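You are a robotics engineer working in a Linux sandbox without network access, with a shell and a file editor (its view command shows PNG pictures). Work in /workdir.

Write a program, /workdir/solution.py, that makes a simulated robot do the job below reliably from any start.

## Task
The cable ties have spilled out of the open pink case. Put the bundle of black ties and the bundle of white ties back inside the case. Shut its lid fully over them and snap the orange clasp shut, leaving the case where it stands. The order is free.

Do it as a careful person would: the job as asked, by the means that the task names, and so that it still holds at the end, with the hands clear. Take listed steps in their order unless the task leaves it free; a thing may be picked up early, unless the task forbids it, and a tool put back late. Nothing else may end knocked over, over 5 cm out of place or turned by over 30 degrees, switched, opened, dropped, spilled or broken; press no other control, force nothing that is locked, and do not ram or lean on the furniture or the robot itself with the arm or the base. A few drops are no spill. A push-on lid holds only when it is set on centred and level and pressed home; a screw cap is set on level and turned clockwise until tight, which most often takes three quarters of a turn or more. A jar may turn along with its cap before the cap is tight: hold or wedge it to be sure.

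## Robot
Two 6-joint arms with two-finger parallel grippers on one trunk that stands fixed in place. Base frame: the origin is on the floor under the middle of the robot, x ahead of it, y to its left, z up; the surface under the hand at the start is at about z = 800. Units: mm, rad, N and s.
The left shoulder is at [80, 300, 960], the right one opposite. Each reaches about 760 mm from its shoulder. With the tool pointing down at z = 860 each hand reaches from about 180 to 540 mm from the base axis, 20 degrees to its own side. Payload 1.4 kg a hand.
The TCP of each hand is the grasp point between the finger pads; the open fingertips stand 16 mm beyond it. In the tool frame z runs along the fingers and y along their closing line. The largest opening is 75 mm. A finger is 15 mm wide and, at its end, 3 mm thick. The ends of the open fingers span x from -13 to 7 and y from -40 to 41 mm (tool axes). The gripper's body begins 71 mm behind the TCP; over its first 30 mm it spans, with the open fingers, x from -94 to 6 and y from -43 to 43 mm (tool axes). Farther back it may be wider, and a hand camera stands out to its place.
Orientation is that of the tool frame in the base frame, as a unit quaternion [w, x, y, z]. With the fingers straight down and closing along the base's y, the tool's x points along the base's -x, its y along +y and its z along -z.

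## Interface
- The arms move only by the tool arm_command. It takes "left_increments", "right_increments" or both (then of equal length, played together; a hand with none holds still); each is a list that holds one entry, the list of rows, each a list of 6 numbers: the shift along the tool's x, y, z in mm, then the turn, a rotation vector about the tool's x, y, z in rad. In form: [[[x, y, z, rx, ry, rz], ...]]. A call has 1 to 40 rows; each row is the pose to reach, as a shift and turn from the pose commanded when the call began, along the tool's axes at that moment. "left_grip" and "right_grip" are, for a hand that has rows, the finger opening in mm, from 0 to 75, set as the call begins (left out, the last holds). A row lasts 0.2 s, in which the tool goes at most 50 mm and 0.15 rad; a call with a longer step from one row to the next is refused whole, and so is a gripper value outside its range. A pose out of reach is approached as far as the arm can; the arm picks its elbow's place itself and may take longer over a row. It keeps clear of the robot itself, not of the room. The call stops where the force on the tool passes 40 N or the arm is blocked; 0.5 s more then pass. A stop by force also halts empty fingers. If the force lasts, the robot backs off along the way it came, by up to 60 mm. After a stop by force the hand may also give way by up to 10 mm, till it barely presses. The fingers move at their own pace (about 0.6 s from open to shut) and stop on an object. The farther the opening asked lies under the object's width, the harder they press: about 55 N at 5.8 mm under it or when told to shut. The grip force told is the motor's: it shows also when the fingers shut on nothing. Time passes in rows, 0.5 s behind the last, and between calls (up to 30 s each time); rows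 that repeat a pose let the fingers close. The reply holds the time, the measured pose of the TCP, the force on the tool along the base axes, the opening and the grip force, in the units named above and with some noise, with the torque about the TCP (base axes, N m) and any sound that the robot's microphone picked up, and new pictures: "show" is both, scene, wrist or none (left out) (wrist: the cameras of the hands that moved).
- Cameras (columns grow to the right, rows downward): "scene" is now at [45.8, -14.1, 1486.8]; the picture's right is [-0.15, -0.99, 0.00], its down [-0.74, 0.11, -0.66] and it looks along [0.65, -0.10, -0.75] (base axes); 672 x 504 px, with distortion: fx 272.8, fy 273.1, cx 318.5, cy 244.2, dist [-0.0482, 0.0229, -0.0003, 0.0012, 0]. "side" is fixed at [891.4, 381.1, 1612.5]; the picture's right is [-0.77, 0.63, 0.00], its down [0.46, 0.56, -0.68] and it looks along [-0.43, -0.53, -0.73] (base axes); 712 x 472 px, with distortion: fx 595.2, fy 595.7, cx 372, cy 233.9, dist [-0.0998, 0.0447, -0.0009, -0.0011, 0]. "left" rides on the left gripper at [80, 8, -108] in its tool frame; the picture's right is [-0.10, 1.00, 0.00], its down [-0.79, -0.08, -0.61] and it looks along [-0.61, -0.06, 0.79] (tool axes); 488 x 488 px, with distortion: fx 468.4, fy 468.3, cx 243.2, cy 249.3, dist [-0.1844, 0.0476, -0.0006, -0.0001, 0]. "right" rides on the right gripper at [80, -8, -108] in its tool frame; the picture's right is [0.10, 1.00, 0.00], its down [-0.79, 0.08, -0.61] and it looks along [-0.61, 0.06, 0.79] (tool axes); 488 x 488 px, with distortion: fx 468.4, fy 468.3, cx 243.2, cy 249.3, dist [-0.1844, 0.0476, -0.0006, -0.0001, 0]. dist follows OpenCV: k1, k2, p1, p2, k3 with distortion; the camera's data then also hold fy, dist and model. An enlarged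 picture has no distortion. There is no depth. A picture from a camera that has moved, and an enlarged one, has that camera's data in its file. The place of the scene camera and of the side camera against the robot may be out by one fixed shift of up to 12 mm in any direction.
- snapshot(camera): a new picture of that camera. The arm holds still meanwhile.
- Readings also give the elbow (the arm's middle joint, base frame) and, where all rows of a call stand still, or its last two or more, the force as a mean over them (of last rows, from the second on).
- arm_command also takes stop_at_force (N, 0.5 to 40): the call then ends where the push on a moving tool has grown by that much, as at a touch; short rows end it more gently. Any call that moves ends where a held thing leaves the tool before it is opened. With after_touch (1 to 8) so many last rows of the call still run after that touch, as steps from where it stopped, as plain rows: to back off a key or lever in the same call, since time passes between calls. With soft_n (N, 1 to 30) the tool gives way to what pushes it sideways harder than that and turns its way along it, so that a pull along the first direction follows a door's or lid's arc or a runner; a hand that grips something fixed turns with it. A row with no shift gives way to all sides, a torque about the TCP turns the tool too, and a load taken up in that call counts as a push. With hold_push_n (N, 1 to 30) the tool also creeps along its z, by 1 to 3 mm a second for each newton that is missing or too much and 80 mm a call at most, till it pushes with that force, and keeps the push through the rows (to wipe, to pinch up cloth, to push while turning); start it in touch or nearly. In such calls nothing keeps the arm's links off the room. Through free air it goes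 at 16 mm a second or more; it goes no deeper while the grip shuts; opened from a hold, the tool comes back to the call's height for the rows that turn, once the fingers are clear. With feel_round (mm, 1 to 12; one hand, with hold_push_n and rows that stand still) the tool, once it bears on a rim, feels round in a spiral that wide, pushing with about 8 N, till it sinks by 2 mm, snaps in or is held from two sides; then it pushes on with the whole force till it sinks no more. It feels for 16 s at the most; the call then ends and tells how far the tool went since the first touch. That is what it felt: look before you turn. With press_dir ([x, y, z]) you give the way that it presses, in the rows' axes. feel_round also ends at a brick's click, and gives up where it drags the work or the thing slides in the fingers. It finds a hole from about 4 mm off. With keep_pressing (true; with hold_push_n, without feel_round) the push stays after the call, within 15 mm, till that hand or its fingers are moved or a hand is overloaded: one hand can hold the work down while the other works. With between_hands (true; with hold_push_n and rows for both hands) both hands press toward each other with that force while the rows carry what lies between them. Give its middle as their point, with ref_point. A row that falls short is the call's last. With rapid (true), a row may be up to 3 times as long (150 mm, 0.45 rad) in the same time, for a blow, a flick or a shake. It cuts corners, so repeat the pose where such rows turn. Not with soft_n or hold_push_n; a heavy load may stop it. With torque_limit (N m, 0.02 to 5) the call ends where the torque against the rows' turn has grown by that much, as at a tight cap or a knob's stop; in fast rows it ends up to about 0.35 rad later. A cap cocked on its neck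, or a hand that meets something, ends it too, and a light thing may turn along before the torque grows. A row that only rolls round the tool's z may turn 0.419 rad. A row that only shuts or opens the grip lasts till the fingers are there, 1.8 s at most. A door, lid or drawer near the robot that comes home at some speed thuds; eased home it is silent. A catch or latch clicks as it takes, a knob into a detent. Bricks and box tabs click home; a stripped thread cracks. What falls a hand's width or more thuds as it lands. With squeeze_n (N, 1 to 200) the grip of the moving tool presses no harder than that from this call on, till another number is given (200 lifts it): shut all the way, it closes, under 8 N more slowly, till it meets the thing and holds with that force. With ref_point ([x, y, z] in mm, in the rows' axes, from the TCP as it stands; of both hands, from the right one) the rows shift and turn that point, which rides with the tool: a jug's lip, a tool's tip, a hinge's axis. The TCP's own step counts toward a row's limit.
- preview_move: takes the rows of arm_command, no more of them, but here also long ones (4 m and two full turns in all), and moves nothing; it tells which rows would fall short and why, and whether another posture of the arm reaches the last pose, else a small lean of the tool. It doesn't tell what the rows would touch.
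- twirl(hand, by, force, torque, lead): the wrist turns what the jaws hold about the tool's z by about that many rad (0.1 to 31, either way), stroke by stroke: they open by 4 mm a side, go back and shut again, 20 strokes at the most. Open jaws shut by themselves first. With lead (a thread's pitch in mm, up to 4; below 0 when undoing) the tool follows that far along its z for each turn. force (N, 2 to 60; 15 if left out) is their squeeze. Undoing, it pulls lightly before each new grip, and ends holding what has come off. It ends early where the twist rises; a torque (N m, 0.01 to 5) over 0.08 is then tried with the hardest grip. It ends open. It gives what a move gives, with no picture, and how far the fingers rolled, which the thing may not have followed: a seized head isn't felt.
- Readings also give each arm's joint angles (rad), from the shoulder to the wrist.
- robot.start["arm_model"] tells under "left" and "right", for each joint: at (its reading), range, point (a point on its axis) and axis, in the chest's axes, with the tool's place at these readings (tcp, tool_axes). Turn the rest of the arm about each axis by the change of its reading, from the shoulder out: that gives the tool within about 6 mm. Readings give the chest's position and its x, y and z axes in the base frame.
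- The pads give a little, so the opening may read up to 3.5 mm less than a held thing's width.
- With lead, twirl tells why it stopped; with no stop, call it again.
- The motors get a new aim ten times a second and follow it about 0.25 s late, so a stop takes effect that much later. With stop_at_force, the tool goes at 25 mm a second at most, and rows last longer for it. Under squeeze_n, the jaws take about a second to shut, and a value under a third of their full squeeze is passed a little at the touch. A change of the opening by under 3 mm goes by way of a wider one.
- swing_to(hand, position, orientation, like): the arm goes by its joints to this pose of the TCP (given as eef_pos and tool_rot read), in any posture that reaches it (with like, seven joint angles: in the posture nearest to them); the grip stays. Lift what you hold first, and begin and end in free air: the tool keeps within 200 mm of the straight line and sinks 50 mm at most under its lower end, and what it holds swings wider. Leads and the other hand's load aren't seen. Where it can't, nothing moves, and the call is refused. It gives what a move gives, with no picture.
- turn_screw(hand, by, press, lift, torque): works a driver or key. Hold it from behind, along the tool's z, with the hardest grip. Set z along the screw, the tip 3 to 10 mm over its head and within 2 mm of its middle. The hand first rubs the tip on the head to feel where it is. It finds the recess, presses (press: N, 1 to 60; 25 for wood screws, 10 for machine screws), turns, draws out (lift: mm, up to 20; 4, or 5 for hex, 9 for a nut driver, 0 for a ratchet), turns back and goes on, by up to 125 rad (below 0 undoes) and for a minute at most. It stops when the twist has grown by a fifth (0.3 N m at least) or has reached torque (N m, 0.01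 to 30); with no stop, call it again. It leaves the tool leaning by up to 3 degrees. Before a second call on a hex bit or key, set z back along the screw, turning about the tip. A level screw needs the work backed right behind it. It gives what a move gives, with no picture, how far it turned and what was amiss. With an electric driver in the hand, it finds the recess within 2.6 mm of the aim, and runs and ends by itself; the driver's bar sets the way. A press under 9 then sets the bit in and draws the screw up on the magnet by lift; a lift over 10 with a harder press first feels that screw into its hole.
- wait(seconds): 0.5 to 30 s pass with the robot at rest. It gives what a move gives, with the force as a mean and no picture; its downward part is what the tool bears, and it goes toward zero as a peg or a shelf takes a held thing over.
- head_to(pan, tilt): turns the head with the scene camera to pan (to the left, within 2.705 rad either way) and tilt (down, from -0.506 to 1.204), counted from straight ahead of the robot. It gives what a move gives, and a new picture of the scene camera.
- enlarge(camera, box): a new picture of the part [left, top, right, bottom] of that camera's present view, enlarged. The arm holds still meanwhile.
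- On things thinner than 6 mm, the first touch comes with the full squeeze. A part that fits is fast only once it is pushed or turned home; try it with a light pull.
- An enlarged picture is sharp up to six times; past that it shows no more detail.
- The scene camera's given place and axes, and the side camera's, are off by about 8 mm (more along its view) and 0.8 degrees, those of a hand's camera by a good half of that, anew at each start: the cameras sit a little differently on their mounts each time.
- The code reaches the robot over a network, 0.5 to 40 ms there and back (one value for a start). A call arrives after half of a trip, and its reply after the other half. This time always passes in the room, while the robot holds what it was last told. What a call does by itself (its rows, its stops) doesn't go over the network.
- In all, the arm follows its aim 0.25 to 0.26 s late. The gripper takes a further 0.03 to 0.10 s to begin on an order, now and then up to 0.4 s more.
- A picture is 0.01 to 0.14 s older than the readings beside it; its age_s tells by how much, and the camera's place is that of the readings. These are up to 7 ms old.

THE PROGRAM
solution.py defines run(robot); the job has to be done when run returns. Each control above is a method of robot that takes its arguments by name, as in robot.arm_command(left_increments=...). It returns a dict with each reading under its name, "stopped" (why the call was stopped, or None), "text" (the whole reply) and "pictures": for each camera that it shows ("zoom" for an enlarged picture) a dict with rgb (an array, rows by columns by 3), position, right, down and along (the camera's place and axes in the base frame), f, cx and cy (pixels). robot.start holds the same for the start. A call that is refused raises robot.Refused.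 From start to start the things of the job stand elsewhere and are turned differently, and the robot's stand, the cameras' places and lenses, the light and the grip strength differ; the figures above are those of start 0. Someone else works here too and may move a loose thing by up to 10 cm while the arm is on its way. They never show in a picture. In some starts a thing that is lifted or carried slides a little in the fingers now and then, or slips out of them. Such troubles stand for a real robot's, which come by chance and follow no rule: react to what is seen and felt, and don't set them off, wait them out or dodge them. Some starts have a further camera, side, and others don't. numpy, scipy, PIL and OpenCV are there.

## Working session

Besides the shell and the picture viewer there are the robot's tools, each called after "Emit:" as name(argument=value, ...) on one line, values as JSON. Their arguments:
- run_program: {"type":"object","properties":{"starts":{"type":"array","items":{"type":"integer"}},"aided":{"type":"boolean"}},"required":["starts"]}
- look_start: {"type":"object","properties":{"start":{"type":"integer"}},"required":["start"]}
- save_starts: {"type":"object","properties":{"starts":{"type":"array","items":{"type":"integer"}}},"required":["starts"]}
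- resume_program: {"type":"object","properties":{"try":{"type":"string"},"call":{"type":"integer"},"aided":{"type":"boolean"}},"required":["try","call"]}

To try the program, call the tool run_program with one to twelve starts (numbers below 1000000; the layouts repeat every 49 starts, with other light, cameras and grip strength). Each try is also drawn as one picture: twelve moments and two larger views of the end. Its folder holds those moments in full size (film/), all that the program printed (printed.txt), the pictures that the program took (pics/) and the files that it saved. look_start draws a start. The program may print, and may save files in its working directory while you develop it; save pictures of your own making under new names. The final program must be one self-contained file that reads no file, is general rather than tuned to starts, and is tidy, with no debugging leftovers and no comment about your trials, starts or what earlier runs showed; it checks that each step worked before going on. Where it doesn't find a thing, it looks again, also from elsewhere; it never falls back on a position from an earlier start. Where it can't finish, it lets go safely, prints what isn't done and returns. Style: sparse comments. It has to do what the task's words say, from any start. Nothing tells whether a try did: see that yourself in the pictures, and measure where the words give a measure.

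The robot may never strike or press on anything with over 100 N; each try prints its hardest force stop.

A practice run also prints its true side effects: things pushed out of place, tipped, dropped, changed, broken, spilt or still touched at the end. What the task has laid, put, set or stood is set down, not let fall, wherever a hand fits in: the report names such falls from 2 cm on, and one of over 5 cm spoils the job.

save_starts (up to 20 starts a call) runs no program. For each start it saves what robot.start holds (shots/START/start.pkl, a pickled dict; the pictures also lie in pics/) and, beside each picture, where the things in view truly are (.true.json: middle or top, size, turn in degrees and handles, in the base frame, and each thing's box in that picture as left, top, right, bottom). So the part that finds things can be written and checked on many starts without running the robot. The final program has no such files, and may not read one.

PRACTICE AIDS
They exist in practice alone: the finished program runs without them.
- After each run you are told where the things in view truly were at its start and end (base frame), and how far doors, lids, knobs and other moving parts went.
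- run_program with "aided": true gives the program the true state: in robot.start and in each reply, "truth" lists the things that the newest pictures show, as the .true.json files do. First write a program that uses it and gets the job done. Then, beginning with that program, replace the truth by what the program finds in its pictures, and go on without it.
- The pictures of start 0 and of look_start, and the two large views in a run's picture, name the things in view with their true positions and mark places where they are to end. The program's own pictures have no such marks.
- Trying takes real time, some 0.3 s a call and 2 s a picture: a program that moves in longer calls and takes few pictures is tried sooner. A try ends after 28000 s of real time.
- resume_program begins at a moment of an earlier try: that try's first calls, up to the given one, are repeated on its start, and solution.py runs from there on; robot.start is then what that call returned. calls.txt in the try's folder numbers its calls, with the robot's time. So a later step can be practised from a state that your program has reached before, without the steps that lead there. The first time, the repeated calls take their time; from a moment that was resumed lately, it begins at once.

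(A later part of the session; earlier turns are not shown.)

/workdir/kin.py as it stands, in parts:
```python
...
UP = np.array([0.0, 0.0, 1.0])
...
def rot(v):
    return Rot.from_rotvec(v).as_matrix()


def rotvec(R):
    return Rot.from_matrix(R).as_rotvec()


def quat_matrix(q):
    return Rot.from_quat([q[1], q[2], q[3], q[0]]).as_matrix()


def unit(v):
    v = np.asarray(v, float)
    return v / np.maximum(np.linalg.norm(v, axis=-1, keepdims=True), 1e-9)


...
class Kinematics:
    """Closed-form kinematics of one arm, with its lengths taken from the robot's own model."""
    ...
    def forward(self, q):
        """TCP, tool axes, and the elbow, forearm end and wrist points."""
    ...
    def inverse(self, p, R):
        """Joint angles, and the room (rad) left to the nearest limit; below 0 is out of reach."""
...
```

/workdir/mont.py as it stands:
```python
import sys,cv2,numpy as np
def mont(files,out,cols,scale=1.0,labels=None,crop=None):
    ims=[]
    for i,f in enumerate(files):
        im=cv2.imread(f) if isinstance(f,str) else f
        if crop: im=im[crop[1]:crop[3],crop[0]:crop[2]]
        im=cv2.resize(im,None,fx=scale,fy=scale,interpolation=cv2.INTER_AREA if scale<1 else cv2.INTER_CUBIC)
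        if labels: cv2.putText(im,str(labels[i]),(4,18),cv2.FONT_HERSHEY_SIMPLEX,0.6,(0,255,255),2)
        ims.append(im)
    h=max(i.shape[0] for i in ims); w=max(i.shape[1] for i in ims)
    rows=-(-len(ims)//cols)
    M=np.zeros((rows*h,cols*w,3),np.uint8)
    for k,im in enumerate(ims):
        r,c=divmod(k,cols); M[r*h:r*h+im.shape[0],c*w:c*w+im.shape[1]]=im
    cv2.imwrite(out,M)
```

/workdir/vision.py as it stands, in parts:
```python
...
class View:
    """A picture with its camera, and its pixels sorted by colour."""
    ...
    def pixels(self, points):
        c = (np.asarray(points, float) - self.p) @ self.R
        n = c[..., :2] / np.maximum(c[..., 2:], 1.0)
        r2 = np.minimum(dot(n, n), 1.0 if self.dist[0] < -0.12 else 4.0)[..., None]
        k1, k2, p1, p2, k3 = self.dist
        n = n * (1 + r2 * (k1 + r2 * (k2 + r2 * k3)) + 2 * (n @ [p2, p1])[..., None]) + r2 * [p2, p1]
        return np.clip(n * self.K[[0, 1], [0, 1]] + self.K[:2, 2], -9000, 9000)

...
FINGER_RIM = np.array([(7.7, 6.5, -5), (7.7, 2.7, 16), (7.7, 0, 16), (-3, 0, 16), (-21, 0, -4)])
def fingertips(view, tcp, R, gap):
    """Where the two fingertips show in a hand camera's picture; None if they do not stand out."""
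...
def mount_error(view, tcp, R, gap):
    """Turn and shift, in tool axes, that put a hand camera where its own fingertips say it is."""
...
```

View /workdir/start0/pics/000_side.png

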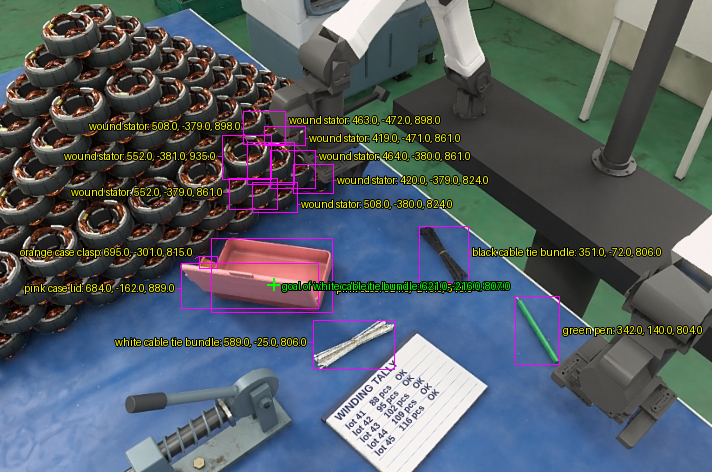

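```bash
cd /workdir && cat fit1.py && cat t4.py && tail -40 fit0.py
```

```text
from fit0 import *
import os
np.set_printoptions(suppress=True,linewidth=200)
def finger_edges(rgb):
    im=cv2.GaussianBlur(rgb.astype(np.float32),(0,0),0.7)
    r,g,b=im[...,0],im[...,1],im[...,2]; tot=r+g+b+15
    chroma=np.abs(r-b)
    m=cv2.morphologyEx(((chroma/tot<0.1)&(tot<400)).astype(np.uint8),cv2.MORPH_OPEN,np.ones((3,3),np.uint8))
    other=chroma/tot>0.14
    cs=[c[:,0] for c in cv2.findContours(m,cv2.RETR_LIST,cv2.CHAIN_APPROX_NONE)[0] if len(c)>200]
    P=np.concatenate(cs); P=P[(P[:,1]>150)&(P[:,1]<290)]
    sm=cv2.GaussianBlur(m.astype(np.float32),(0,0),1.5)
    n=-unit(np.stack([cv2.Sobel(sm,-1,1,0)[P[:,1],P[:,0]],cv2.Sobel(sm,-1,0,1)[P[:,1],P[:,0]]],-1))
    t=np.arange(-4,4.1,0.5)
    S=(P[:,None]+n[:,None]*t[:,None]).astype(np.float32)
    g=lambda a:cv2.remap(a.astype(np.float32),S[...,0],S[...,1],cv2.INTER_LINEAR)
    ok=(g(other)[:,-2:].min(1)>.5)
    v=g(np.maximum(r,b)); w=np.maximum(np.diff(v,axis=1),0)**2
    off=(w*(t[1:]-.25)).sum(1)/(w.sum(1)+1e-6)
    return (P+n*off[:,None])[ok]
def fingers(d,gap):
    x0,t0,t1,xa,xb,y0=d
    V=np.array([(x0,0,16),(x0,t0,16),(xa,0,16),(x0,t1,-30),(xb,0,-30),(x0,0,-30)],float)+[0,gap/2+y0,0]
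    return [V,V*[1,-1,1]]
def fres(D,d,x):
    R=(rot(x[:3])@D['mR']).T; t=-R@(D['mp']+x[3:])
    return np.min([sdist(hull(V,R,t),D['E']) for V in fingers(d,D['gap'])],0)*468
def prep(pic,o,h):
    v=View(pic); P=np.array(o[h+'_eef_pos']);Q=quat_matrix(o[h+'_tool_rot'])
    return dict(v=v,mp=Q.T@(v.p-P),mR=Q.T@v.R,gap=o[h+'_finger_gap'],A=v.norm(finger_edges(v.rgb)),x=np.zeros(6))
def select(D,d):
    R=(rot(D['x'][:3])@D['mR']).T; t=-R@(D['mp']+D['x'][3:])
    tips=np.array([V[0] for V in fingers(d,D['gap'])])@R.T+t; tips=tips[:,:2]/tips[:,2:]
    D['E']=D['A'][np.linalg.norm(D['A'][:,None]-tips,axis=2).min(1)<0.11]
def fitm(D,d,scales):
    for sc in scales:
        select(D,d)
        D['x']=least_squares(lambda x:np.r_[fres(D,d,x)/sc,x[:3]/.006,x[3:]/5],D['x'],loss='cauchy',x_scale=[.01]*3+[3]*3,max_nfev=20).x
    D['r']=np.median(np.abs(fres(D,d,D['x'])))
if __name__=='__main__':
    data=[]
    for s in os.listdir('shots'):
        st=pickle.load(open(f'shots/{s}/start.pkl','rb'))
        D=prep(st['pictures']['left'],st,'left'); D['s']=s; data.append(D)
    d=np.array([7,2.5,11,-6,-35,0.])
    for it in range(5):
        for D in data: fitm(D,d,(8,3,1) if it==0 else (1,))
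        X=np.array([D['x'] for D in data]); print('mean',X.mean(0).round(3),'sd',X.std(0).round(3),np.median([D['r'] for D in data]))
        def f(y):
            return np.r_[np.concatenate([fres(D,np.r_[y[:5],0],D['x']+np.r_[0,0,0,y[5],0,0]) for D in data]),(X[:,3].mean()+y[5])*30]
        y=least_squares(f,np.r_[d[:5],0],loss='cauchy',max_nfev=8).x; d=np.r_[y[:5],0]; print(d.round(2))
        for D in data: D['x'][3]+=y[5]
    print(np.sort([D['r'] for D in data]).round(2),[len(D['E']) for D in data])
    print({D['s']:D['x'][3:].round(1) for D in data if D['s'] in('4','24','46')})
from fit0 import *
np.set_printoptions(suppress=True,linewidth=200)
d,data=pickle.load(open('fit0.pkl','rb'))
for run in('006_start4','006_start24','006_start46'):
  st=pickle.load(open(f'runs/{run}/log.pkl','rb'))[0][2]
  for h in('right','left'):
    K=Kinematics(st,h); DD=[D for D in data if D['run']==run and D['cam']==h]
    rows=[]
    for D in DD:
        v=D['v'];x=D['x'];o=D['o']; Q=quat_matrix(o[h+'_tool_rot']); P=np.array(o[h+'_eef_pos'])
        rows.append((Q.T@(v.p-P),Q.T@v.R))
    mp=np.mean([r[0] for r in rows],0); mR=Rot.from_matrix([r[1] for r in rows]).mean().as_matrix()
    def f(y,show=False):
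        out=[]
        for D in DD:
            v=D['v'];x=D['x']; Q=v.R@mR.T; P=v.p-Q@mp; q,_=K.inverse(P,Q)
            p,R,_=K.forward(q+y[:6])
            cp=p+R@(mp+y[6:9]); cR=R@rot(y[9:12])@mR
            tR=rot([0,0,y[12]])@rot(x[:3])@v.R; tp=D['C']+rot([0,0,y[12]])@(v.p+x[3:]-D['C'])+y[13:16]
            a=rotvec(cR@tR.T); b=cp+cR@tR.T@(D['C']+y[13:16]-tp)-D['C']-y[13:16]
            out.append(np.r_[np.degrees(a)/.3,b/1.5])
            if show: print('     ',np.degrees(a).round(1),b.round(1))
        return np.r_[np.ravel(out),y[:6]/.05,y[6:9]/3,y[9:12]/.006,y[12]/.005,y[13:16]/.5]
    y=least_squares(f,np.zeros(16)).x
    print(run,h,'dq',np.degrees(y[:6]).round(1),'mount',y[6:9].round(1),np.degrees(y[9:12]).round(1),mp.round(1)); f(y,True)
    c=np.array(T['pink case']['centre']); yaw=np.radians(T['pink case']['yaw'])
    return np.r_[c[:2],800],yaw
def cam2case(v,x,C,yaw):
    Rc=rot(x[:3])@v.R; pc=v.p+x[3:6]
    return Rc.T@rot([0,0,yaw]),Rc.T@(C-pc)
def draw(v,pk,cl,R,t,E,O,k=2):
    im=cv2.resize(v.rgb[...,::-1],None,fx=k,fy=k,interpolation=cv2.INTER_CUBIC)
    for V in pk+cl:
        h=hull(V,R,t); h=np.concatenate([np.linspace(a,b,8) for a,b in zip(h,np.roll(h,-1,0))]); h=h[np.abs(h).max(1)<1.2]
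        if len(h): cv2.polylines(im,[((v.pix(h)+.5)*k*8-4).astype(np.int32)],True,(0,255,255),1,cv2.LINE_AA,3)
    for p in np.r_[E,O]: cv2.circle(im,tuple(((v.pix(p[None])[0]+.5)*k).astype(int)),1,(0,0,0),-1)
    return im
if __name__=='__main__':
    data=[]
    for run in('006_start4','006_start24','006_start46'):
        L=pickle.load(open(f'runs/{run}/log.pkl','rb')); C,yaw=truecase(L[0][2])
        for e in L[1:]:
            for cam,pic in e[2]['pictures'].items():
                v=View(pic); E,O=edges(v.rgb); E=v.norm(E); O=v.norm(O) if len(O) else O
                data.append(dict(run=run,cam=cam,v=v,E=E,O=O,C=C,yaw=yaw,o=e[2],x=np.zeros(6)))
    d=dict(P0); lid,clasp=np.radians([110,70])
    def fitcam(D,scales):
        pk,cl=parts(d,lid,clasp); v=D['v']; dist=np.linalg.norm(v.p-D['C'])
        for sc in scales:
            f=lambda x:np.r_[resid(pk,cl,*cam2case(v,x,D['C'],D['yaw']),D['E'],D['O'])*dist/sc,x[:3]/.1,x[3:]/30]
            D['x']=least_squares(f,D['x'],loss='cauchy',x_scale=[.01]*3+[3]*3,max_nfev=25).x
        D['r']=np.median(np.abs(f(D['x'])))*sc
    for D in data: fitcam(D,(10,3,1))
    keys=list(d)
    good=[D for D in data if D['r']<1.2]; print(len(good),len(data))
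    for it in range(4):
        def f(y):
            dd=dict(zip(keys,y)); pk,cl=parts(dd,lid,clasp)
            return np.r_[np.concatenate([resid(pk,cl,*cam2case(D['v'],D['x'],D['C'],D['yaw']),D['E'],D['O'])*np.linalg.norm(D['v'].p-D['C'])/.5 for D in good]),(y-np.array(list(P0.values())))/3]
        d=dict(zip(keys,least_squares(f,np.array(list(d.values()),float),loss='cauchy',max_nfev=8).x))
        for D in good: fitcam(D,(.5,))
        print({k:round(float(x),1) for k,x in d.items()},np.mean([D['r'] for D in good]))
    pickle.dump((d,data),open('fit0.pkl','wb'))
    pk,cl=parts(d,lid,clasp)
    mont([draw(D['v'],pk,cl,*cam2case(D['v'],D['x'],D['C'],D['yaw']),D['E'],D['O']) for D in [data[i] for i in(3,5,11,12,20,38)]],'v/a.png',3,0.66)
```

```bash
cd /workdir && cat > t8.py <<'E'
from fit0 import *
np.set_printoptions(suppress=True,linewidth=200)
d,data=pickle.load(open('fit0.pkl','rb'))
def torques(K,q):
    p,R,J=K.forward(q); el,end,wr=J
    az=K.sign*q[0]; out=np.array([np.cos(az),np.sin(az),0]); n=np.cross(UP,out)
    com=p+R@[-30,0,-100]
    link=unit(wr-end); a5=np.cross(n,link)
    T=lambda o,a,c:np.cross(c-o,-UP)@a/300
    return np.array([T(K.base,n,com)*.6+T(K.base,n,el)*.4+T(K.base,n,end)*.4,T(el,n,com)+.5*T(el,n,end),T(end,n,com),K.sign*T(wr,a5,com),K.sign*T(wr,R[:,2],com)])
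for name,sig in dict(none={},flex=dict(f=.05),back=dict(b=.01),gear=dict(g=.02),length=dict(l=3),fb=dict(f=.05,b=.01),all=dict(f=.05,b=.01,g=.02,l=3)).items():
 print(name)
 for run in('006_start4','006_start24','006_start46'):
  st=pickle.load(open(f'runs/{run}/log.pkl','rb'))[0][2]
  for h in('right','left'):
    K=Kinematics(st,h); DD=[D for D in data if D['run']==run and D['cam']==h and D['r']<1.2]
    rows=[]
    for D in DD:
        v=D['v'];x=D['x'];o=D['o']; Q=quat_matrix(o[h+'_tool_rot']); P=np.array(o[h+'_eef_pos'])
        rows.append((Q.T@(v.p-P),Q.T@v.R))
    mp=np.mean([r[0] for r in rows],0); mR=Rot.from_matrix([r[1] for r in rows]).mean().as_matrix()
    for D in DD:
        v=D['v']; Q=v.R@mR.T; P=v.p-Q@mp; D['q']=K.inverse(P,Q)[0]; D['T']=torques(K,D['q'])
    qm=np.mean([D['q'] for D in DD],0); u0,f0=K.upper,K.fore
    def f(y,show=False):
        out=[]; K.upper,K.fore=u0+y[29],f0+y[30]
        for D in DD:
            v=D['v'];x=D['x']; q=D['q']
            p,R,_=K.forward(q+y[:6]+np.r_[0,y[13:18]*D['T']+y[18:23]*np.tanh(D['T']*30)]+y[23:29]*(q-qm))
            cp=p+R@(mp+y[6:9]); cR=R@rot(y[9:12])@mR
            tR=rot([0,0,y[12]])@rot(x[:3])@v.R; tp=D['C']+rot([0,0,y[12]])@(v.p+x[3:]-D['C'])
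            a=rotvec(cR@tR.T); b=cp+cR@tR.T@(D['C']-tp)-D['C']
            out.append(np.r_[np.degrees(a)/.3,b/1.5])
        if show: return np.array(out)*np.r_[[.3]*3,[1.5]*3]
        return np.r_[np.ravel(out),y[:6]/.05,y[6:9]/3,y[9:12]/.006,y[12]/.005,y[13:18]/sig.get('f',1e-5),y[18:23]/sig.get('b',1e-5),y[23:29]/sig.get('g',1e-5),y[29:]/sig.get('l',1e-3)]
    y=least_squares(f,np.zeros(31),x_scale=np.r_[[.01]*6,[3]*3,[.01]*20,3,3]).x
    r=f(y,True)
    print('  ',h[0],len(DD),'rms deg %.2f mm %.2f'%(np.sqrt((r[:,:3]**2).mean()),np.sqrt((r[:,3:]**2).mean())),np.degrees(y[:6]).round(1),*[np.degrees(y[s]).round(1) for k,s in dict(f=slice(13,18),b=slice(18,23),g=slice(23,29)).items() if k in sig],y[29:].round(1) if 'l' in sig else '')
E
python t8.py
```

```text
none
   r 8 rms deg 0.25 mm 1.91 [ 0.   1.6 -2.7  4.8  1.6 -2.9] 
   l 7 rms deg 0.10 mm 0.91 [ 0.8 -0.1  0.   0.3  1.9 -1.3] 
   r 8 rms deg 0.20 mm 1.32 [-0.6  0.8 -1.3  2.7 -0.8 -5.5] 
   l 8 rms deg 0.16 mm 1.12 [ 0.6 -0.5  0.9 -1.5  0.7 -0.3] 
   r 9 rms deg 0.24 mm 2.64 [ 0.6 -2.4  3.2 -4.9 -0.7 -2.7] 
   l 6 rms deg 0.19 mm 1.03 [ 0.7 -1.1  1.3 -1.3  1.   0.9] 
flex
   r 8 rms deg 0.28 mm 1.21 [-0.   2.5 -3.8  5.   1.6 -2.9] [-0.4  0.2  2.1  0.6 -0.5] 
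   l 7 rms deg 0.11 mm 0.82 [ 0.8 -0.7 -1.1  0.4  1.9 -1.2] [ 0.4  0.7  0.3 -0.2  0.2] 
   r 8 rms deg 0.21 mm 0.71 [-0.6  2.  -1.5  2.6 -0.8 -5.6] [-0.6  0.1 -0.5 -2.6 -0.1] 
   l 8 rms deg 0.18 mm 0.79 [ 0.5 -1.6  0.8 -1.5  0.7 -0.4] [0.5 0.1 0.5 1.5 0.4] 
   r 9 rms deg 0.31 mm 1.11 [ 0.7 -5.1  4.9 -5.  -0.6 -2.6] [ 1.5 -1.   2.6  3.3  0.5] 
   l 6 rms deg 0.16 mm 0.85 [ 0.9 -2.9  0.6 -1.2  1.3  1.2] [ 1.   0.6 -0.4 -0.5  0.2] 
back
   r 8 rms deg 0.25 mm 1.86 [ 0.   1.6 -2.6  4.6  1.6 -2.9] [ 0.1 -0.1  0.2 -0.2  0. ] 
   l 7 rms deg 0.10 mm 0.90 [ 0.8 -0.1 -0.   0.3  1.9 -1.3] [-0.  -0.   0.  -0.1  0. ] 
   r 8 rms deg 0.20 mm 1.19 [-0.6  0.9 -1.3  2.5 -0.8 -5.5] [ 0.  -0.1  0.1 -0.3  0. ] 
   l 8 rms deg 0.15 mm 1.10 [ 0.5 -0.5  0.9 -1.4  0.7 -0.3] [-0.   0.  -0.1  0.2  0. ] 
   r 9 rms deg 0.24 mm 2.47 [ 0.6 -2.5  3.1 -4.4 -0.7 -2.7] [-0.1  0.1 -0.6  0.5  0. ] 
   l 6 rms deg 0.19 mm 1.04 [ 0.7 -1.1  1.2 -1.2  1.   0.9] [-0.   0.  -0.1 -0.1  0. ] 
gear
   r 8 rms deg 0.26 mm 1.06 [-0.   2.1 -3.9  5.6  1.5 -3. ] [ 0.1  0.5  1.2  0.4 -0.   0. ] 
   l 7 rms deg 0.10 mm 0.78 [ 0.8 -0.1 -0.3  0.6  1.9 -1.3] [-0.   0.7  0.5  0.1  0.1 -0. ] 
   r 8 rms deg 0.20 mm 0.63 [-0.6  1.3 -1.4  2.4 -0.8 -5.6] [ 0.  -0.1  0.7  0.7  0.7  0. ] 
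   l 8 rms deg 0.17 mm 0.78 [ 0.5 -0.9  1.  -1.3  0.7 -0.4] [ 0.2  0.4 -0.2 -0.4 -0.2 -0. ] 
   r 9 rms deg 0.32 mm 0.97 [ 0.7 -3.7  3.7 -4.4 -0.6 -2.6] [ 0.6  0.8 -1.1 -1.5 -0.5 -0. ] 
   l 6 rms deg 0.17 mm 0.81 [ 0.9 -1.5  1.7 -1.3  1.3  1.1] [ 0.4  0.5 -0.3 -0.3  0.2 -0. ] 
length
   r 8 rms deg 0.19 mm 0.98 [-0.   0.6 -1.   4.3  1.5 -2.9] [3.9 5. ]
   l 7 rms deg 0.10 mm 0.85 [ 0.8 -0.2  0.3  0.2  1.9 -1.3] [ 1.6 -0.3]
   r 8 rms deg 0.19 mm 0.75 [-0.6 -0.   0.1  2.2 -0.8 -5.6] [2.6 4.2]
   l 8 rms deg 0.15 mm 0.85 [ 0.5  0.   0.1 -1.3  0.6 -0.4] [-0.5 -3. ]
   r 9 rms deg 0.19 mm 1.16 [ 0.7 -0.7  0.6 -4.3 -0.6 -2.6] [ -3.3 -10.5]
   l 6 rms deg 0.19 mm 0.83 [ 0.8 -0.6  0.4 -1.   1.1  0.9] [-0.7 -2.7]
fb
   r 8 rms deg 0.28 mm 1.19 [-0.   2.4 -3.9  4.8  1.6 -2.9] [-0.4  0.3  2.2  0.3 -0.1] [ 0.1 -0.2  0.2  0.1 -0.1] 
   l 7 rms deg 0.10 mm 0.81 [ 0.8 -0.7 -1.2  0.3  1.9 -1.2] [ 0.4  0.8  0.4 -0.5  0. ] [-0.  -0.   0.   0.1  0. ] 
   r 8 rms deg 0.21 mm 0.71 [-0.6  2.  -1.4  2.5 -0.8 -5.6] [-0.6  0.  -0.6 -2.3  0. ] [ 0.1 -0.1  0.1 -0.1 -0. ] 
   l 8 rms deg 0.17 mm 0.81 [ 0.5 -1.6  0.5 -1.5  0.7 -0.4] [0.6 0.4 0.7 0.7 0.1] [-0.1  0.  -0.1  0.2  0. ] 
   r 9 rms deg 0.31 mm 1.10 [ 0.7 -4.9  4.7 -4.8 -0.6 -2.6] [ 1.5 -1.   2.6  3.3  0. ] [-0.2  0.2 -0.2  0.   0.1] 
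   l 6 rms deg 0.16 mm 0.82 [ 0.9 -2.7  0.9 -1.1  1.3  1.2] [ 0.9  0.4 -0.8  0.2 -0. ] [-0.1  0.  -0.  -0.2  0. ] 
all
   r 8 rms deg 0.20 mm 0.95 [-0.   0.4 -1.3  4.3  1.5 -2.9] [ 0.1 -0.   1.1  0.5  0. ] [ 0.  -0.1  0.2 -0.   0.1] [ 0.1  0.1  0.3  0.3 -0.1  0. ] [3.4 4.5]
   l 7 rms deg 0.09 mm 0.72 [ 0.8 -1.3 -0.4  0.6  2.  -1.2] [ 0.8  0.2 -0.6  0.  -0. ] [-0.1 -0.   0.   0.   0. ] [-0.   0.1  0.6  0.1  0.1 -0. ] [0.5 0.4]
   r 8 rms deg 0.19 mm 0.58 [-0.6  1.  -0.5  1.9 -0.8 -5.6] [-0.2  0.1 -0.6 -0.5  0.1] [ 0.  -0.   0.1 -0.1  0.1] [-0.  -0.1  0.3  0.7  0.5  0. ] [2.2 2.3]
   l 8 rms deg 0.15 mm 0.78 [ 0.5 -1.1 -0.1 -0.9  0.7 -0.3] [ 0.5  0.2  0.2  0.5 -0.1] [-0.  -0.  -0.   0.2 -0.1] [ 0.3  0.2  0.1 -0.4  0.2 -0.1] [-1.3 -1.4]
   r 9 rms deg 0.26 mm 0.78 [ 0.7 -2.3  1.5 -3.9 -0.6 -2.6] [ 0.1  0.   1.6  0.7 -0.1] [-0.1  0.1 -0.1  0.   0. ] [ 0.7  0.6 -0.5 -0.5 -0.4  0. ] [-1.8 -7. ]
   l 6 rms deg 0.16 mm 0.77 [ 0.9 -1.6  0.3 -1.1  1.3  1.2] [ 0.2  0.7 -0.1 -0.2 -0. ] [-0.1  0.  -0.  -0.1  0. ] [ 0.3  0.5 -0.2 -0.1  0.1  0. ] [-0.9 -0.3]
```

```bash
cd /workdir && cat > t9.py <<'E'
from kin import *
import pickle
np.set_printoptions(suppress=True,linewidth=200)
for run in('006_start4','006_start24','006_start46'):
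  L=pickle.load(open(f'runs/{run}/log.pkl','rb')); st=L[0][2]
  for h in('right','left'):
    K=Kinematics(st,h); prev=None
    print(run,h)
    for name,kw,o,cmd in L[1:]:
        if h+'_increments' not in kw: continue
        qc,_=K.inverse(*cmd[h]); q=np.delete(o[h+'_joint angles'],2)
        if prev is not None: print('  move',np.degrees(qc-prev).round(0).astype(int),'err',np.degrees(q-qc).round(2),'show' in kw)
        prev=qc
E
python t9.py | head -80
```

```text
006_start4 right
  move [  0 -27  17 -18   0   0] err [ 0.11  0.29 -0.08 -0.07 -0.22 -0.12] False
  move [ 29  12  -2 -10   0   0] err [-0.06 -0.99  1.54 -0.53  0.01  0.17] True
  move [ 6  4 -6  3  3 51] err [-0.18 -0.51  0.54 -0.31 -0.33 -0.17] True
  move [  3 -10  20 -21   3  46] err [-0.12  0.34 -0.36  0.45 -0.16 -0.41] True
  move [-23  30 -39  26 -35 -21] err [ 0.17 -0.75  0.72 -0.68  0.19  0.35] True
  move [   9  -20   19   -5   26 -126] err [-0.11  0.3   0.25 -0.19 -0.05  0.28] True
  move [ -3 -10  20 -21  -3 -46] err [ 0.17  0.57 -0.13  0.28  0.18  0.13] True
  move [ 22  43 -65  44  33  21] err [ 0.04 -1.46  2.86 -1.73 -0.52 -0.09] True
  move [-13  -4   2   1 -28  76] err [ 0.11  0.71  0.29 -0.29  0.13 -0.4 ] True
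  move [-29 -45  51 -17   0   0] err [ 0.4   0.46 -0.76  0.61  0.13 -0.17] False
006_start4 left
  move [  0 -27  17 -19   0   0] err [ 0.18  0.81 -0.79  0.63  0.01 -0.11] False
  move [31 15 -5 -9  0  0] err [-0.16 -0.59  0.86  0.27 -0.5   0.  ] True
  move [ -6   4  -6   3  -3 -51] err [ 0.18 -0.7   0.65 -0.22  0.27  0.41] True
  move [ -3 -10  21 -22  -3 -46] err [ 0.17  0.67 -0.44  0.57  0.39  0.01] True
  move [ 22  31 -41  27  34  21] err [-0.01 -0.5  -0.01 -0.23 -0.6  -0.35] True
  move [ -8 -21  20  -6 -26 127] err [ 0.07  0.69 -0.17  0.19  0.33 -0.64] True
  move [  3 -10  21 -22   3  46] err [-0.21  0.86 -0.46  0.52 -0.25 -0.41] True
  move [ -9  43 -71  50  -5 -96] err [ 0.13  0.03 -0.41  0.06  0.3   0.18] True
  move [-31 -51  62 -22   0   0] err [ 0.52  0.81 -0.68  0.35  0.59  0.18] False
006_start24 right
  move [  0 -27  17 -18   0   0] err [ 0.28  0.49 -0.33  0.38  0.18 -0.  ] False
  move [ 30   1   9 -11   0   0] err [-0.09 -0.31 -0.24  0.17  0.01  0.28] True
  move [ 7  4 -5  2  3 52] err [-0.08 -0.37  0.6  -0.25 -0.07 -0.39] True
  move [  4 -10  18 -19   3  46] err [-0.32  0.73 -0.66  0.58 -0.35 -0.41] True
  move [-26  29 -32  21 -36 -24] err [ 0.02 -0.91  0.73 -0.54  0.45  0.4 ] True
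  move [   9  -19   14   -2   27 -125] err [-0.21  0.72 -0.61  0.55 -0.25  0.39] True
  move [ -4 -10  18 -19  -3 -46] err [ 0.32  0.73 -0.5   0.3   0.37  0.52] True
  move [ 25  38 -49  34  35  24] err [-0.04 -0.89  0.97 -0.62 -0.33 -0.1 ] True
  move [-15  -4   2   1 -28  74] err [ 0.26  1.07 -0.69  0.1   0.3  -0.4 ] True
  move [-30 -29  25  -7   0   0] err [ 0.28  0.72 -0.84  0.66  0.18 -0.29] False
006_start24 left
  move [  0 -27  17 -19   0   0] err [ 0.12  0.32 -0.46  0.28 -0.22  0.12] False
  move [ 35   8   3 -11   0   0] err [ 0.1  -0.47 -0.09  0.23 -0.1  -0.11] True
  move [ -6   4  -6   2  -3 -51] err [ 0.26 -0.66  0.74 -0.76  0.4   0.17] True
  move [ -3 -10  19 -20  -3 -46] err [ 0.14  0.59 -0.49  0.64  0.31  0.38] True
  move [ 24  30 -35  24  35  22] err [-0.09 -0.63  0.57 -0.18 -0.35 -0.29] True
  move [ -9 -20  16  -3 -26 126] err [-0.01  0.66 -0.47  0.22  0.09 -0.34] True
  move [  3 -10  19 -20   3  46] err [-0.12  0.59 -0.33  0.24 -0.12 -0.16] True
  move [-23  40 -56  39 -34 -22] err [-0.01 -0.44  0.14  0.09  0.59  0.52] True
  move [ 14  -4   2   1  28 -75] err [-0.24  1.07 -0.43  0.01 -0.5   0.17] True
  move [-35 -38  39 -12   0   0] err [ 0.52  0.61 -0.86  0.68  0.41  0.17] False
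006_start46 right
  move [  0 -27  17 -19   0   0] err [-0.01  0.22 -0.05  0.15  0.18 -0.01] False
  move [ 20  35 -36  19   0   0] err [ 0.17 -0.88  1.25 -0.57 -0.1  -0.18] True
  move [  0 -39  51 -29   0   0] err [-0.23  0.54 -0.48 -0.03 -0.39 -0.29] True
  move [ 7  4 -5  2  3 52] err [-0.27 -0.04  0.13 -0.09 -0.23 -0.49] True
  move [  4 -10  17 -18   4  47] err [-0.58  0.38 -0.45  0.51 -0.8  -0.71] True
  move [-28  29 -29  19 -37 -26] err [-0.02 -0.55  0.47 -0.15  0.36  0.01] True
  move [  10  -19   12   -1   27 -125] err [-0.13  0.43 -0.29 -0.08 -0.38  0.08] True
  move [ -4 -10  17 -18  -4 -47] err [ 0.13  0.28 -0.07  0.    0.19  0.31] True
  move [ 27  38 -44  30  35  25] err [ 0.2  -0.58  0.77 -0.32  0.   -0.02] True
  move [-16  -4   2   1 -28  73] err [ 0.23  0.88 -0.62  0.11  0.18 -0.  ] True
  move [-20 -23  16  -5   0   0] err [ 0.39  0.33 -0.34 -0.03  0.29  0.51] False
006_start46 left
  move [  0 -27  17 -19   0   0] err [ 0.    0.46 -0.64  0.49 -0.22 -0.11] False
  move [ 41  25 -19  -6   0   0] err [-0.27 -0.19 -0.11  0.55 -0.27 -0.17] True
  move [ -5   4  -8   4  -2 -50] err [ 0.31 -0.26 -0.25  0.33  0.28  0.55] True
  move [ -3 -12  25 -24  -2 -46] err [ 0.31  0.54 -0.14  0.18  0.3   0.25] True
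  move [ 20  38 -59  38  33  19] err [ 0.08 -1.97  3.6  -2.2  -0.52 -0.32] True
  move [ -8 -26  34 -13 -26 127] err [ 0.24  1.23 -0.96  0.63  0.31 -0.2 ] True
  move [  3 -12  25 -24   2  46] err [-0.18  0.66 -0.38  0.47 -0.16 -0.37] True
  move [-49 -18   2  27  -5 -96] err [ 0.    0.52 -0.06 -0.72  0.19  0.29] False
```

```bash
cd /workdir && cat > t10.py <<'E'
from vision import *
from mont import mont
import os,pickle
np.set_printoptions(suppress=True,linewidth=200)
ims=[]
for s in [4,24,46,0,1,2,3,5]:
    st=pickle.load(open(f'shots/{s}/start.pkl','rb'))
    h='left'
    v=View(st['pictures'][h]); tcp,R,gap=np.array(st[h+'_eef_pos']),quat_matrix(st[h+'_tool_rot']),st[h+'_finger_gap']
    seen=fingertips(v,tcp,R,gap)
    tips=(FINGER_RIM[2] + [0, gap / 2, 0]) * [[1, -1, 1], [1, 1, 1]]
    uv=v.pixels(tcp+tips@R.T)
    su=None if seen is None else v.pixels(v.p+np.c_[seen,[1,1]]@v.R.T*100)
    print(s,uv.round(1).ravel(),None if su is None else (su-uv).round(1).ravel(),mount_error(v,tcp,R,gap))
    im=st['pictures'][h]['rgb'][...,::-1].copy()
    for side,k in((-1,0),(1,1)):
        c=v.pixels(tcp + ((FINGER_RIM + [0, gap / 2, 0]) * [1, side, 1]) @ R.T)
        cv2.polylines(im,[c.astype(np.int32)],False,(0,255,255),1)
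        if su is not None: cv2.polylines(im,[(c+su[k]-uv[k]).astype(np.int32)],False,(0,0,255),1)
    ims.append(im[130:330])
mont(ims,'v/a.png',2,1.3)
E
python t10.py
```

```text
4 [121.8 201.2 362.4 180.9] [ -5.6   4.6 -13.4   4.2] None
24 [122.8 201.4 362.9 181.1] [  9.4 -13.8  13.6 -17.4] None
46 [118.9 201.5 360.1 180.9] [ 9.6 -0.8  1.6 -0.6] None
0 [121.5 201.9 362.5 181.8] [ -4.6   2.6 -20.4   4.4] None
1 [121.3 197.9 364.5 176.8] [11.6 12.4  9.6 11.6] [ 0.00039003  0.00081347  0.00072598  3.74503414 -2.88744185  0.80747383]
2 [119.1 201.4 359.2 180.6] [-5.4 -0.2 14.4 -2.4] None
3 [123.1 197.9 365.8 177.2] [ 1.6 20.4 -0.6 21.2] None
5 [124.  198.3 365.7 178.4] [3.2 8.6 1.4 9.6] [ 0.0008963   0.00062322 -0.0012353   2.87541751 -0.43613534  0.59744697]
```

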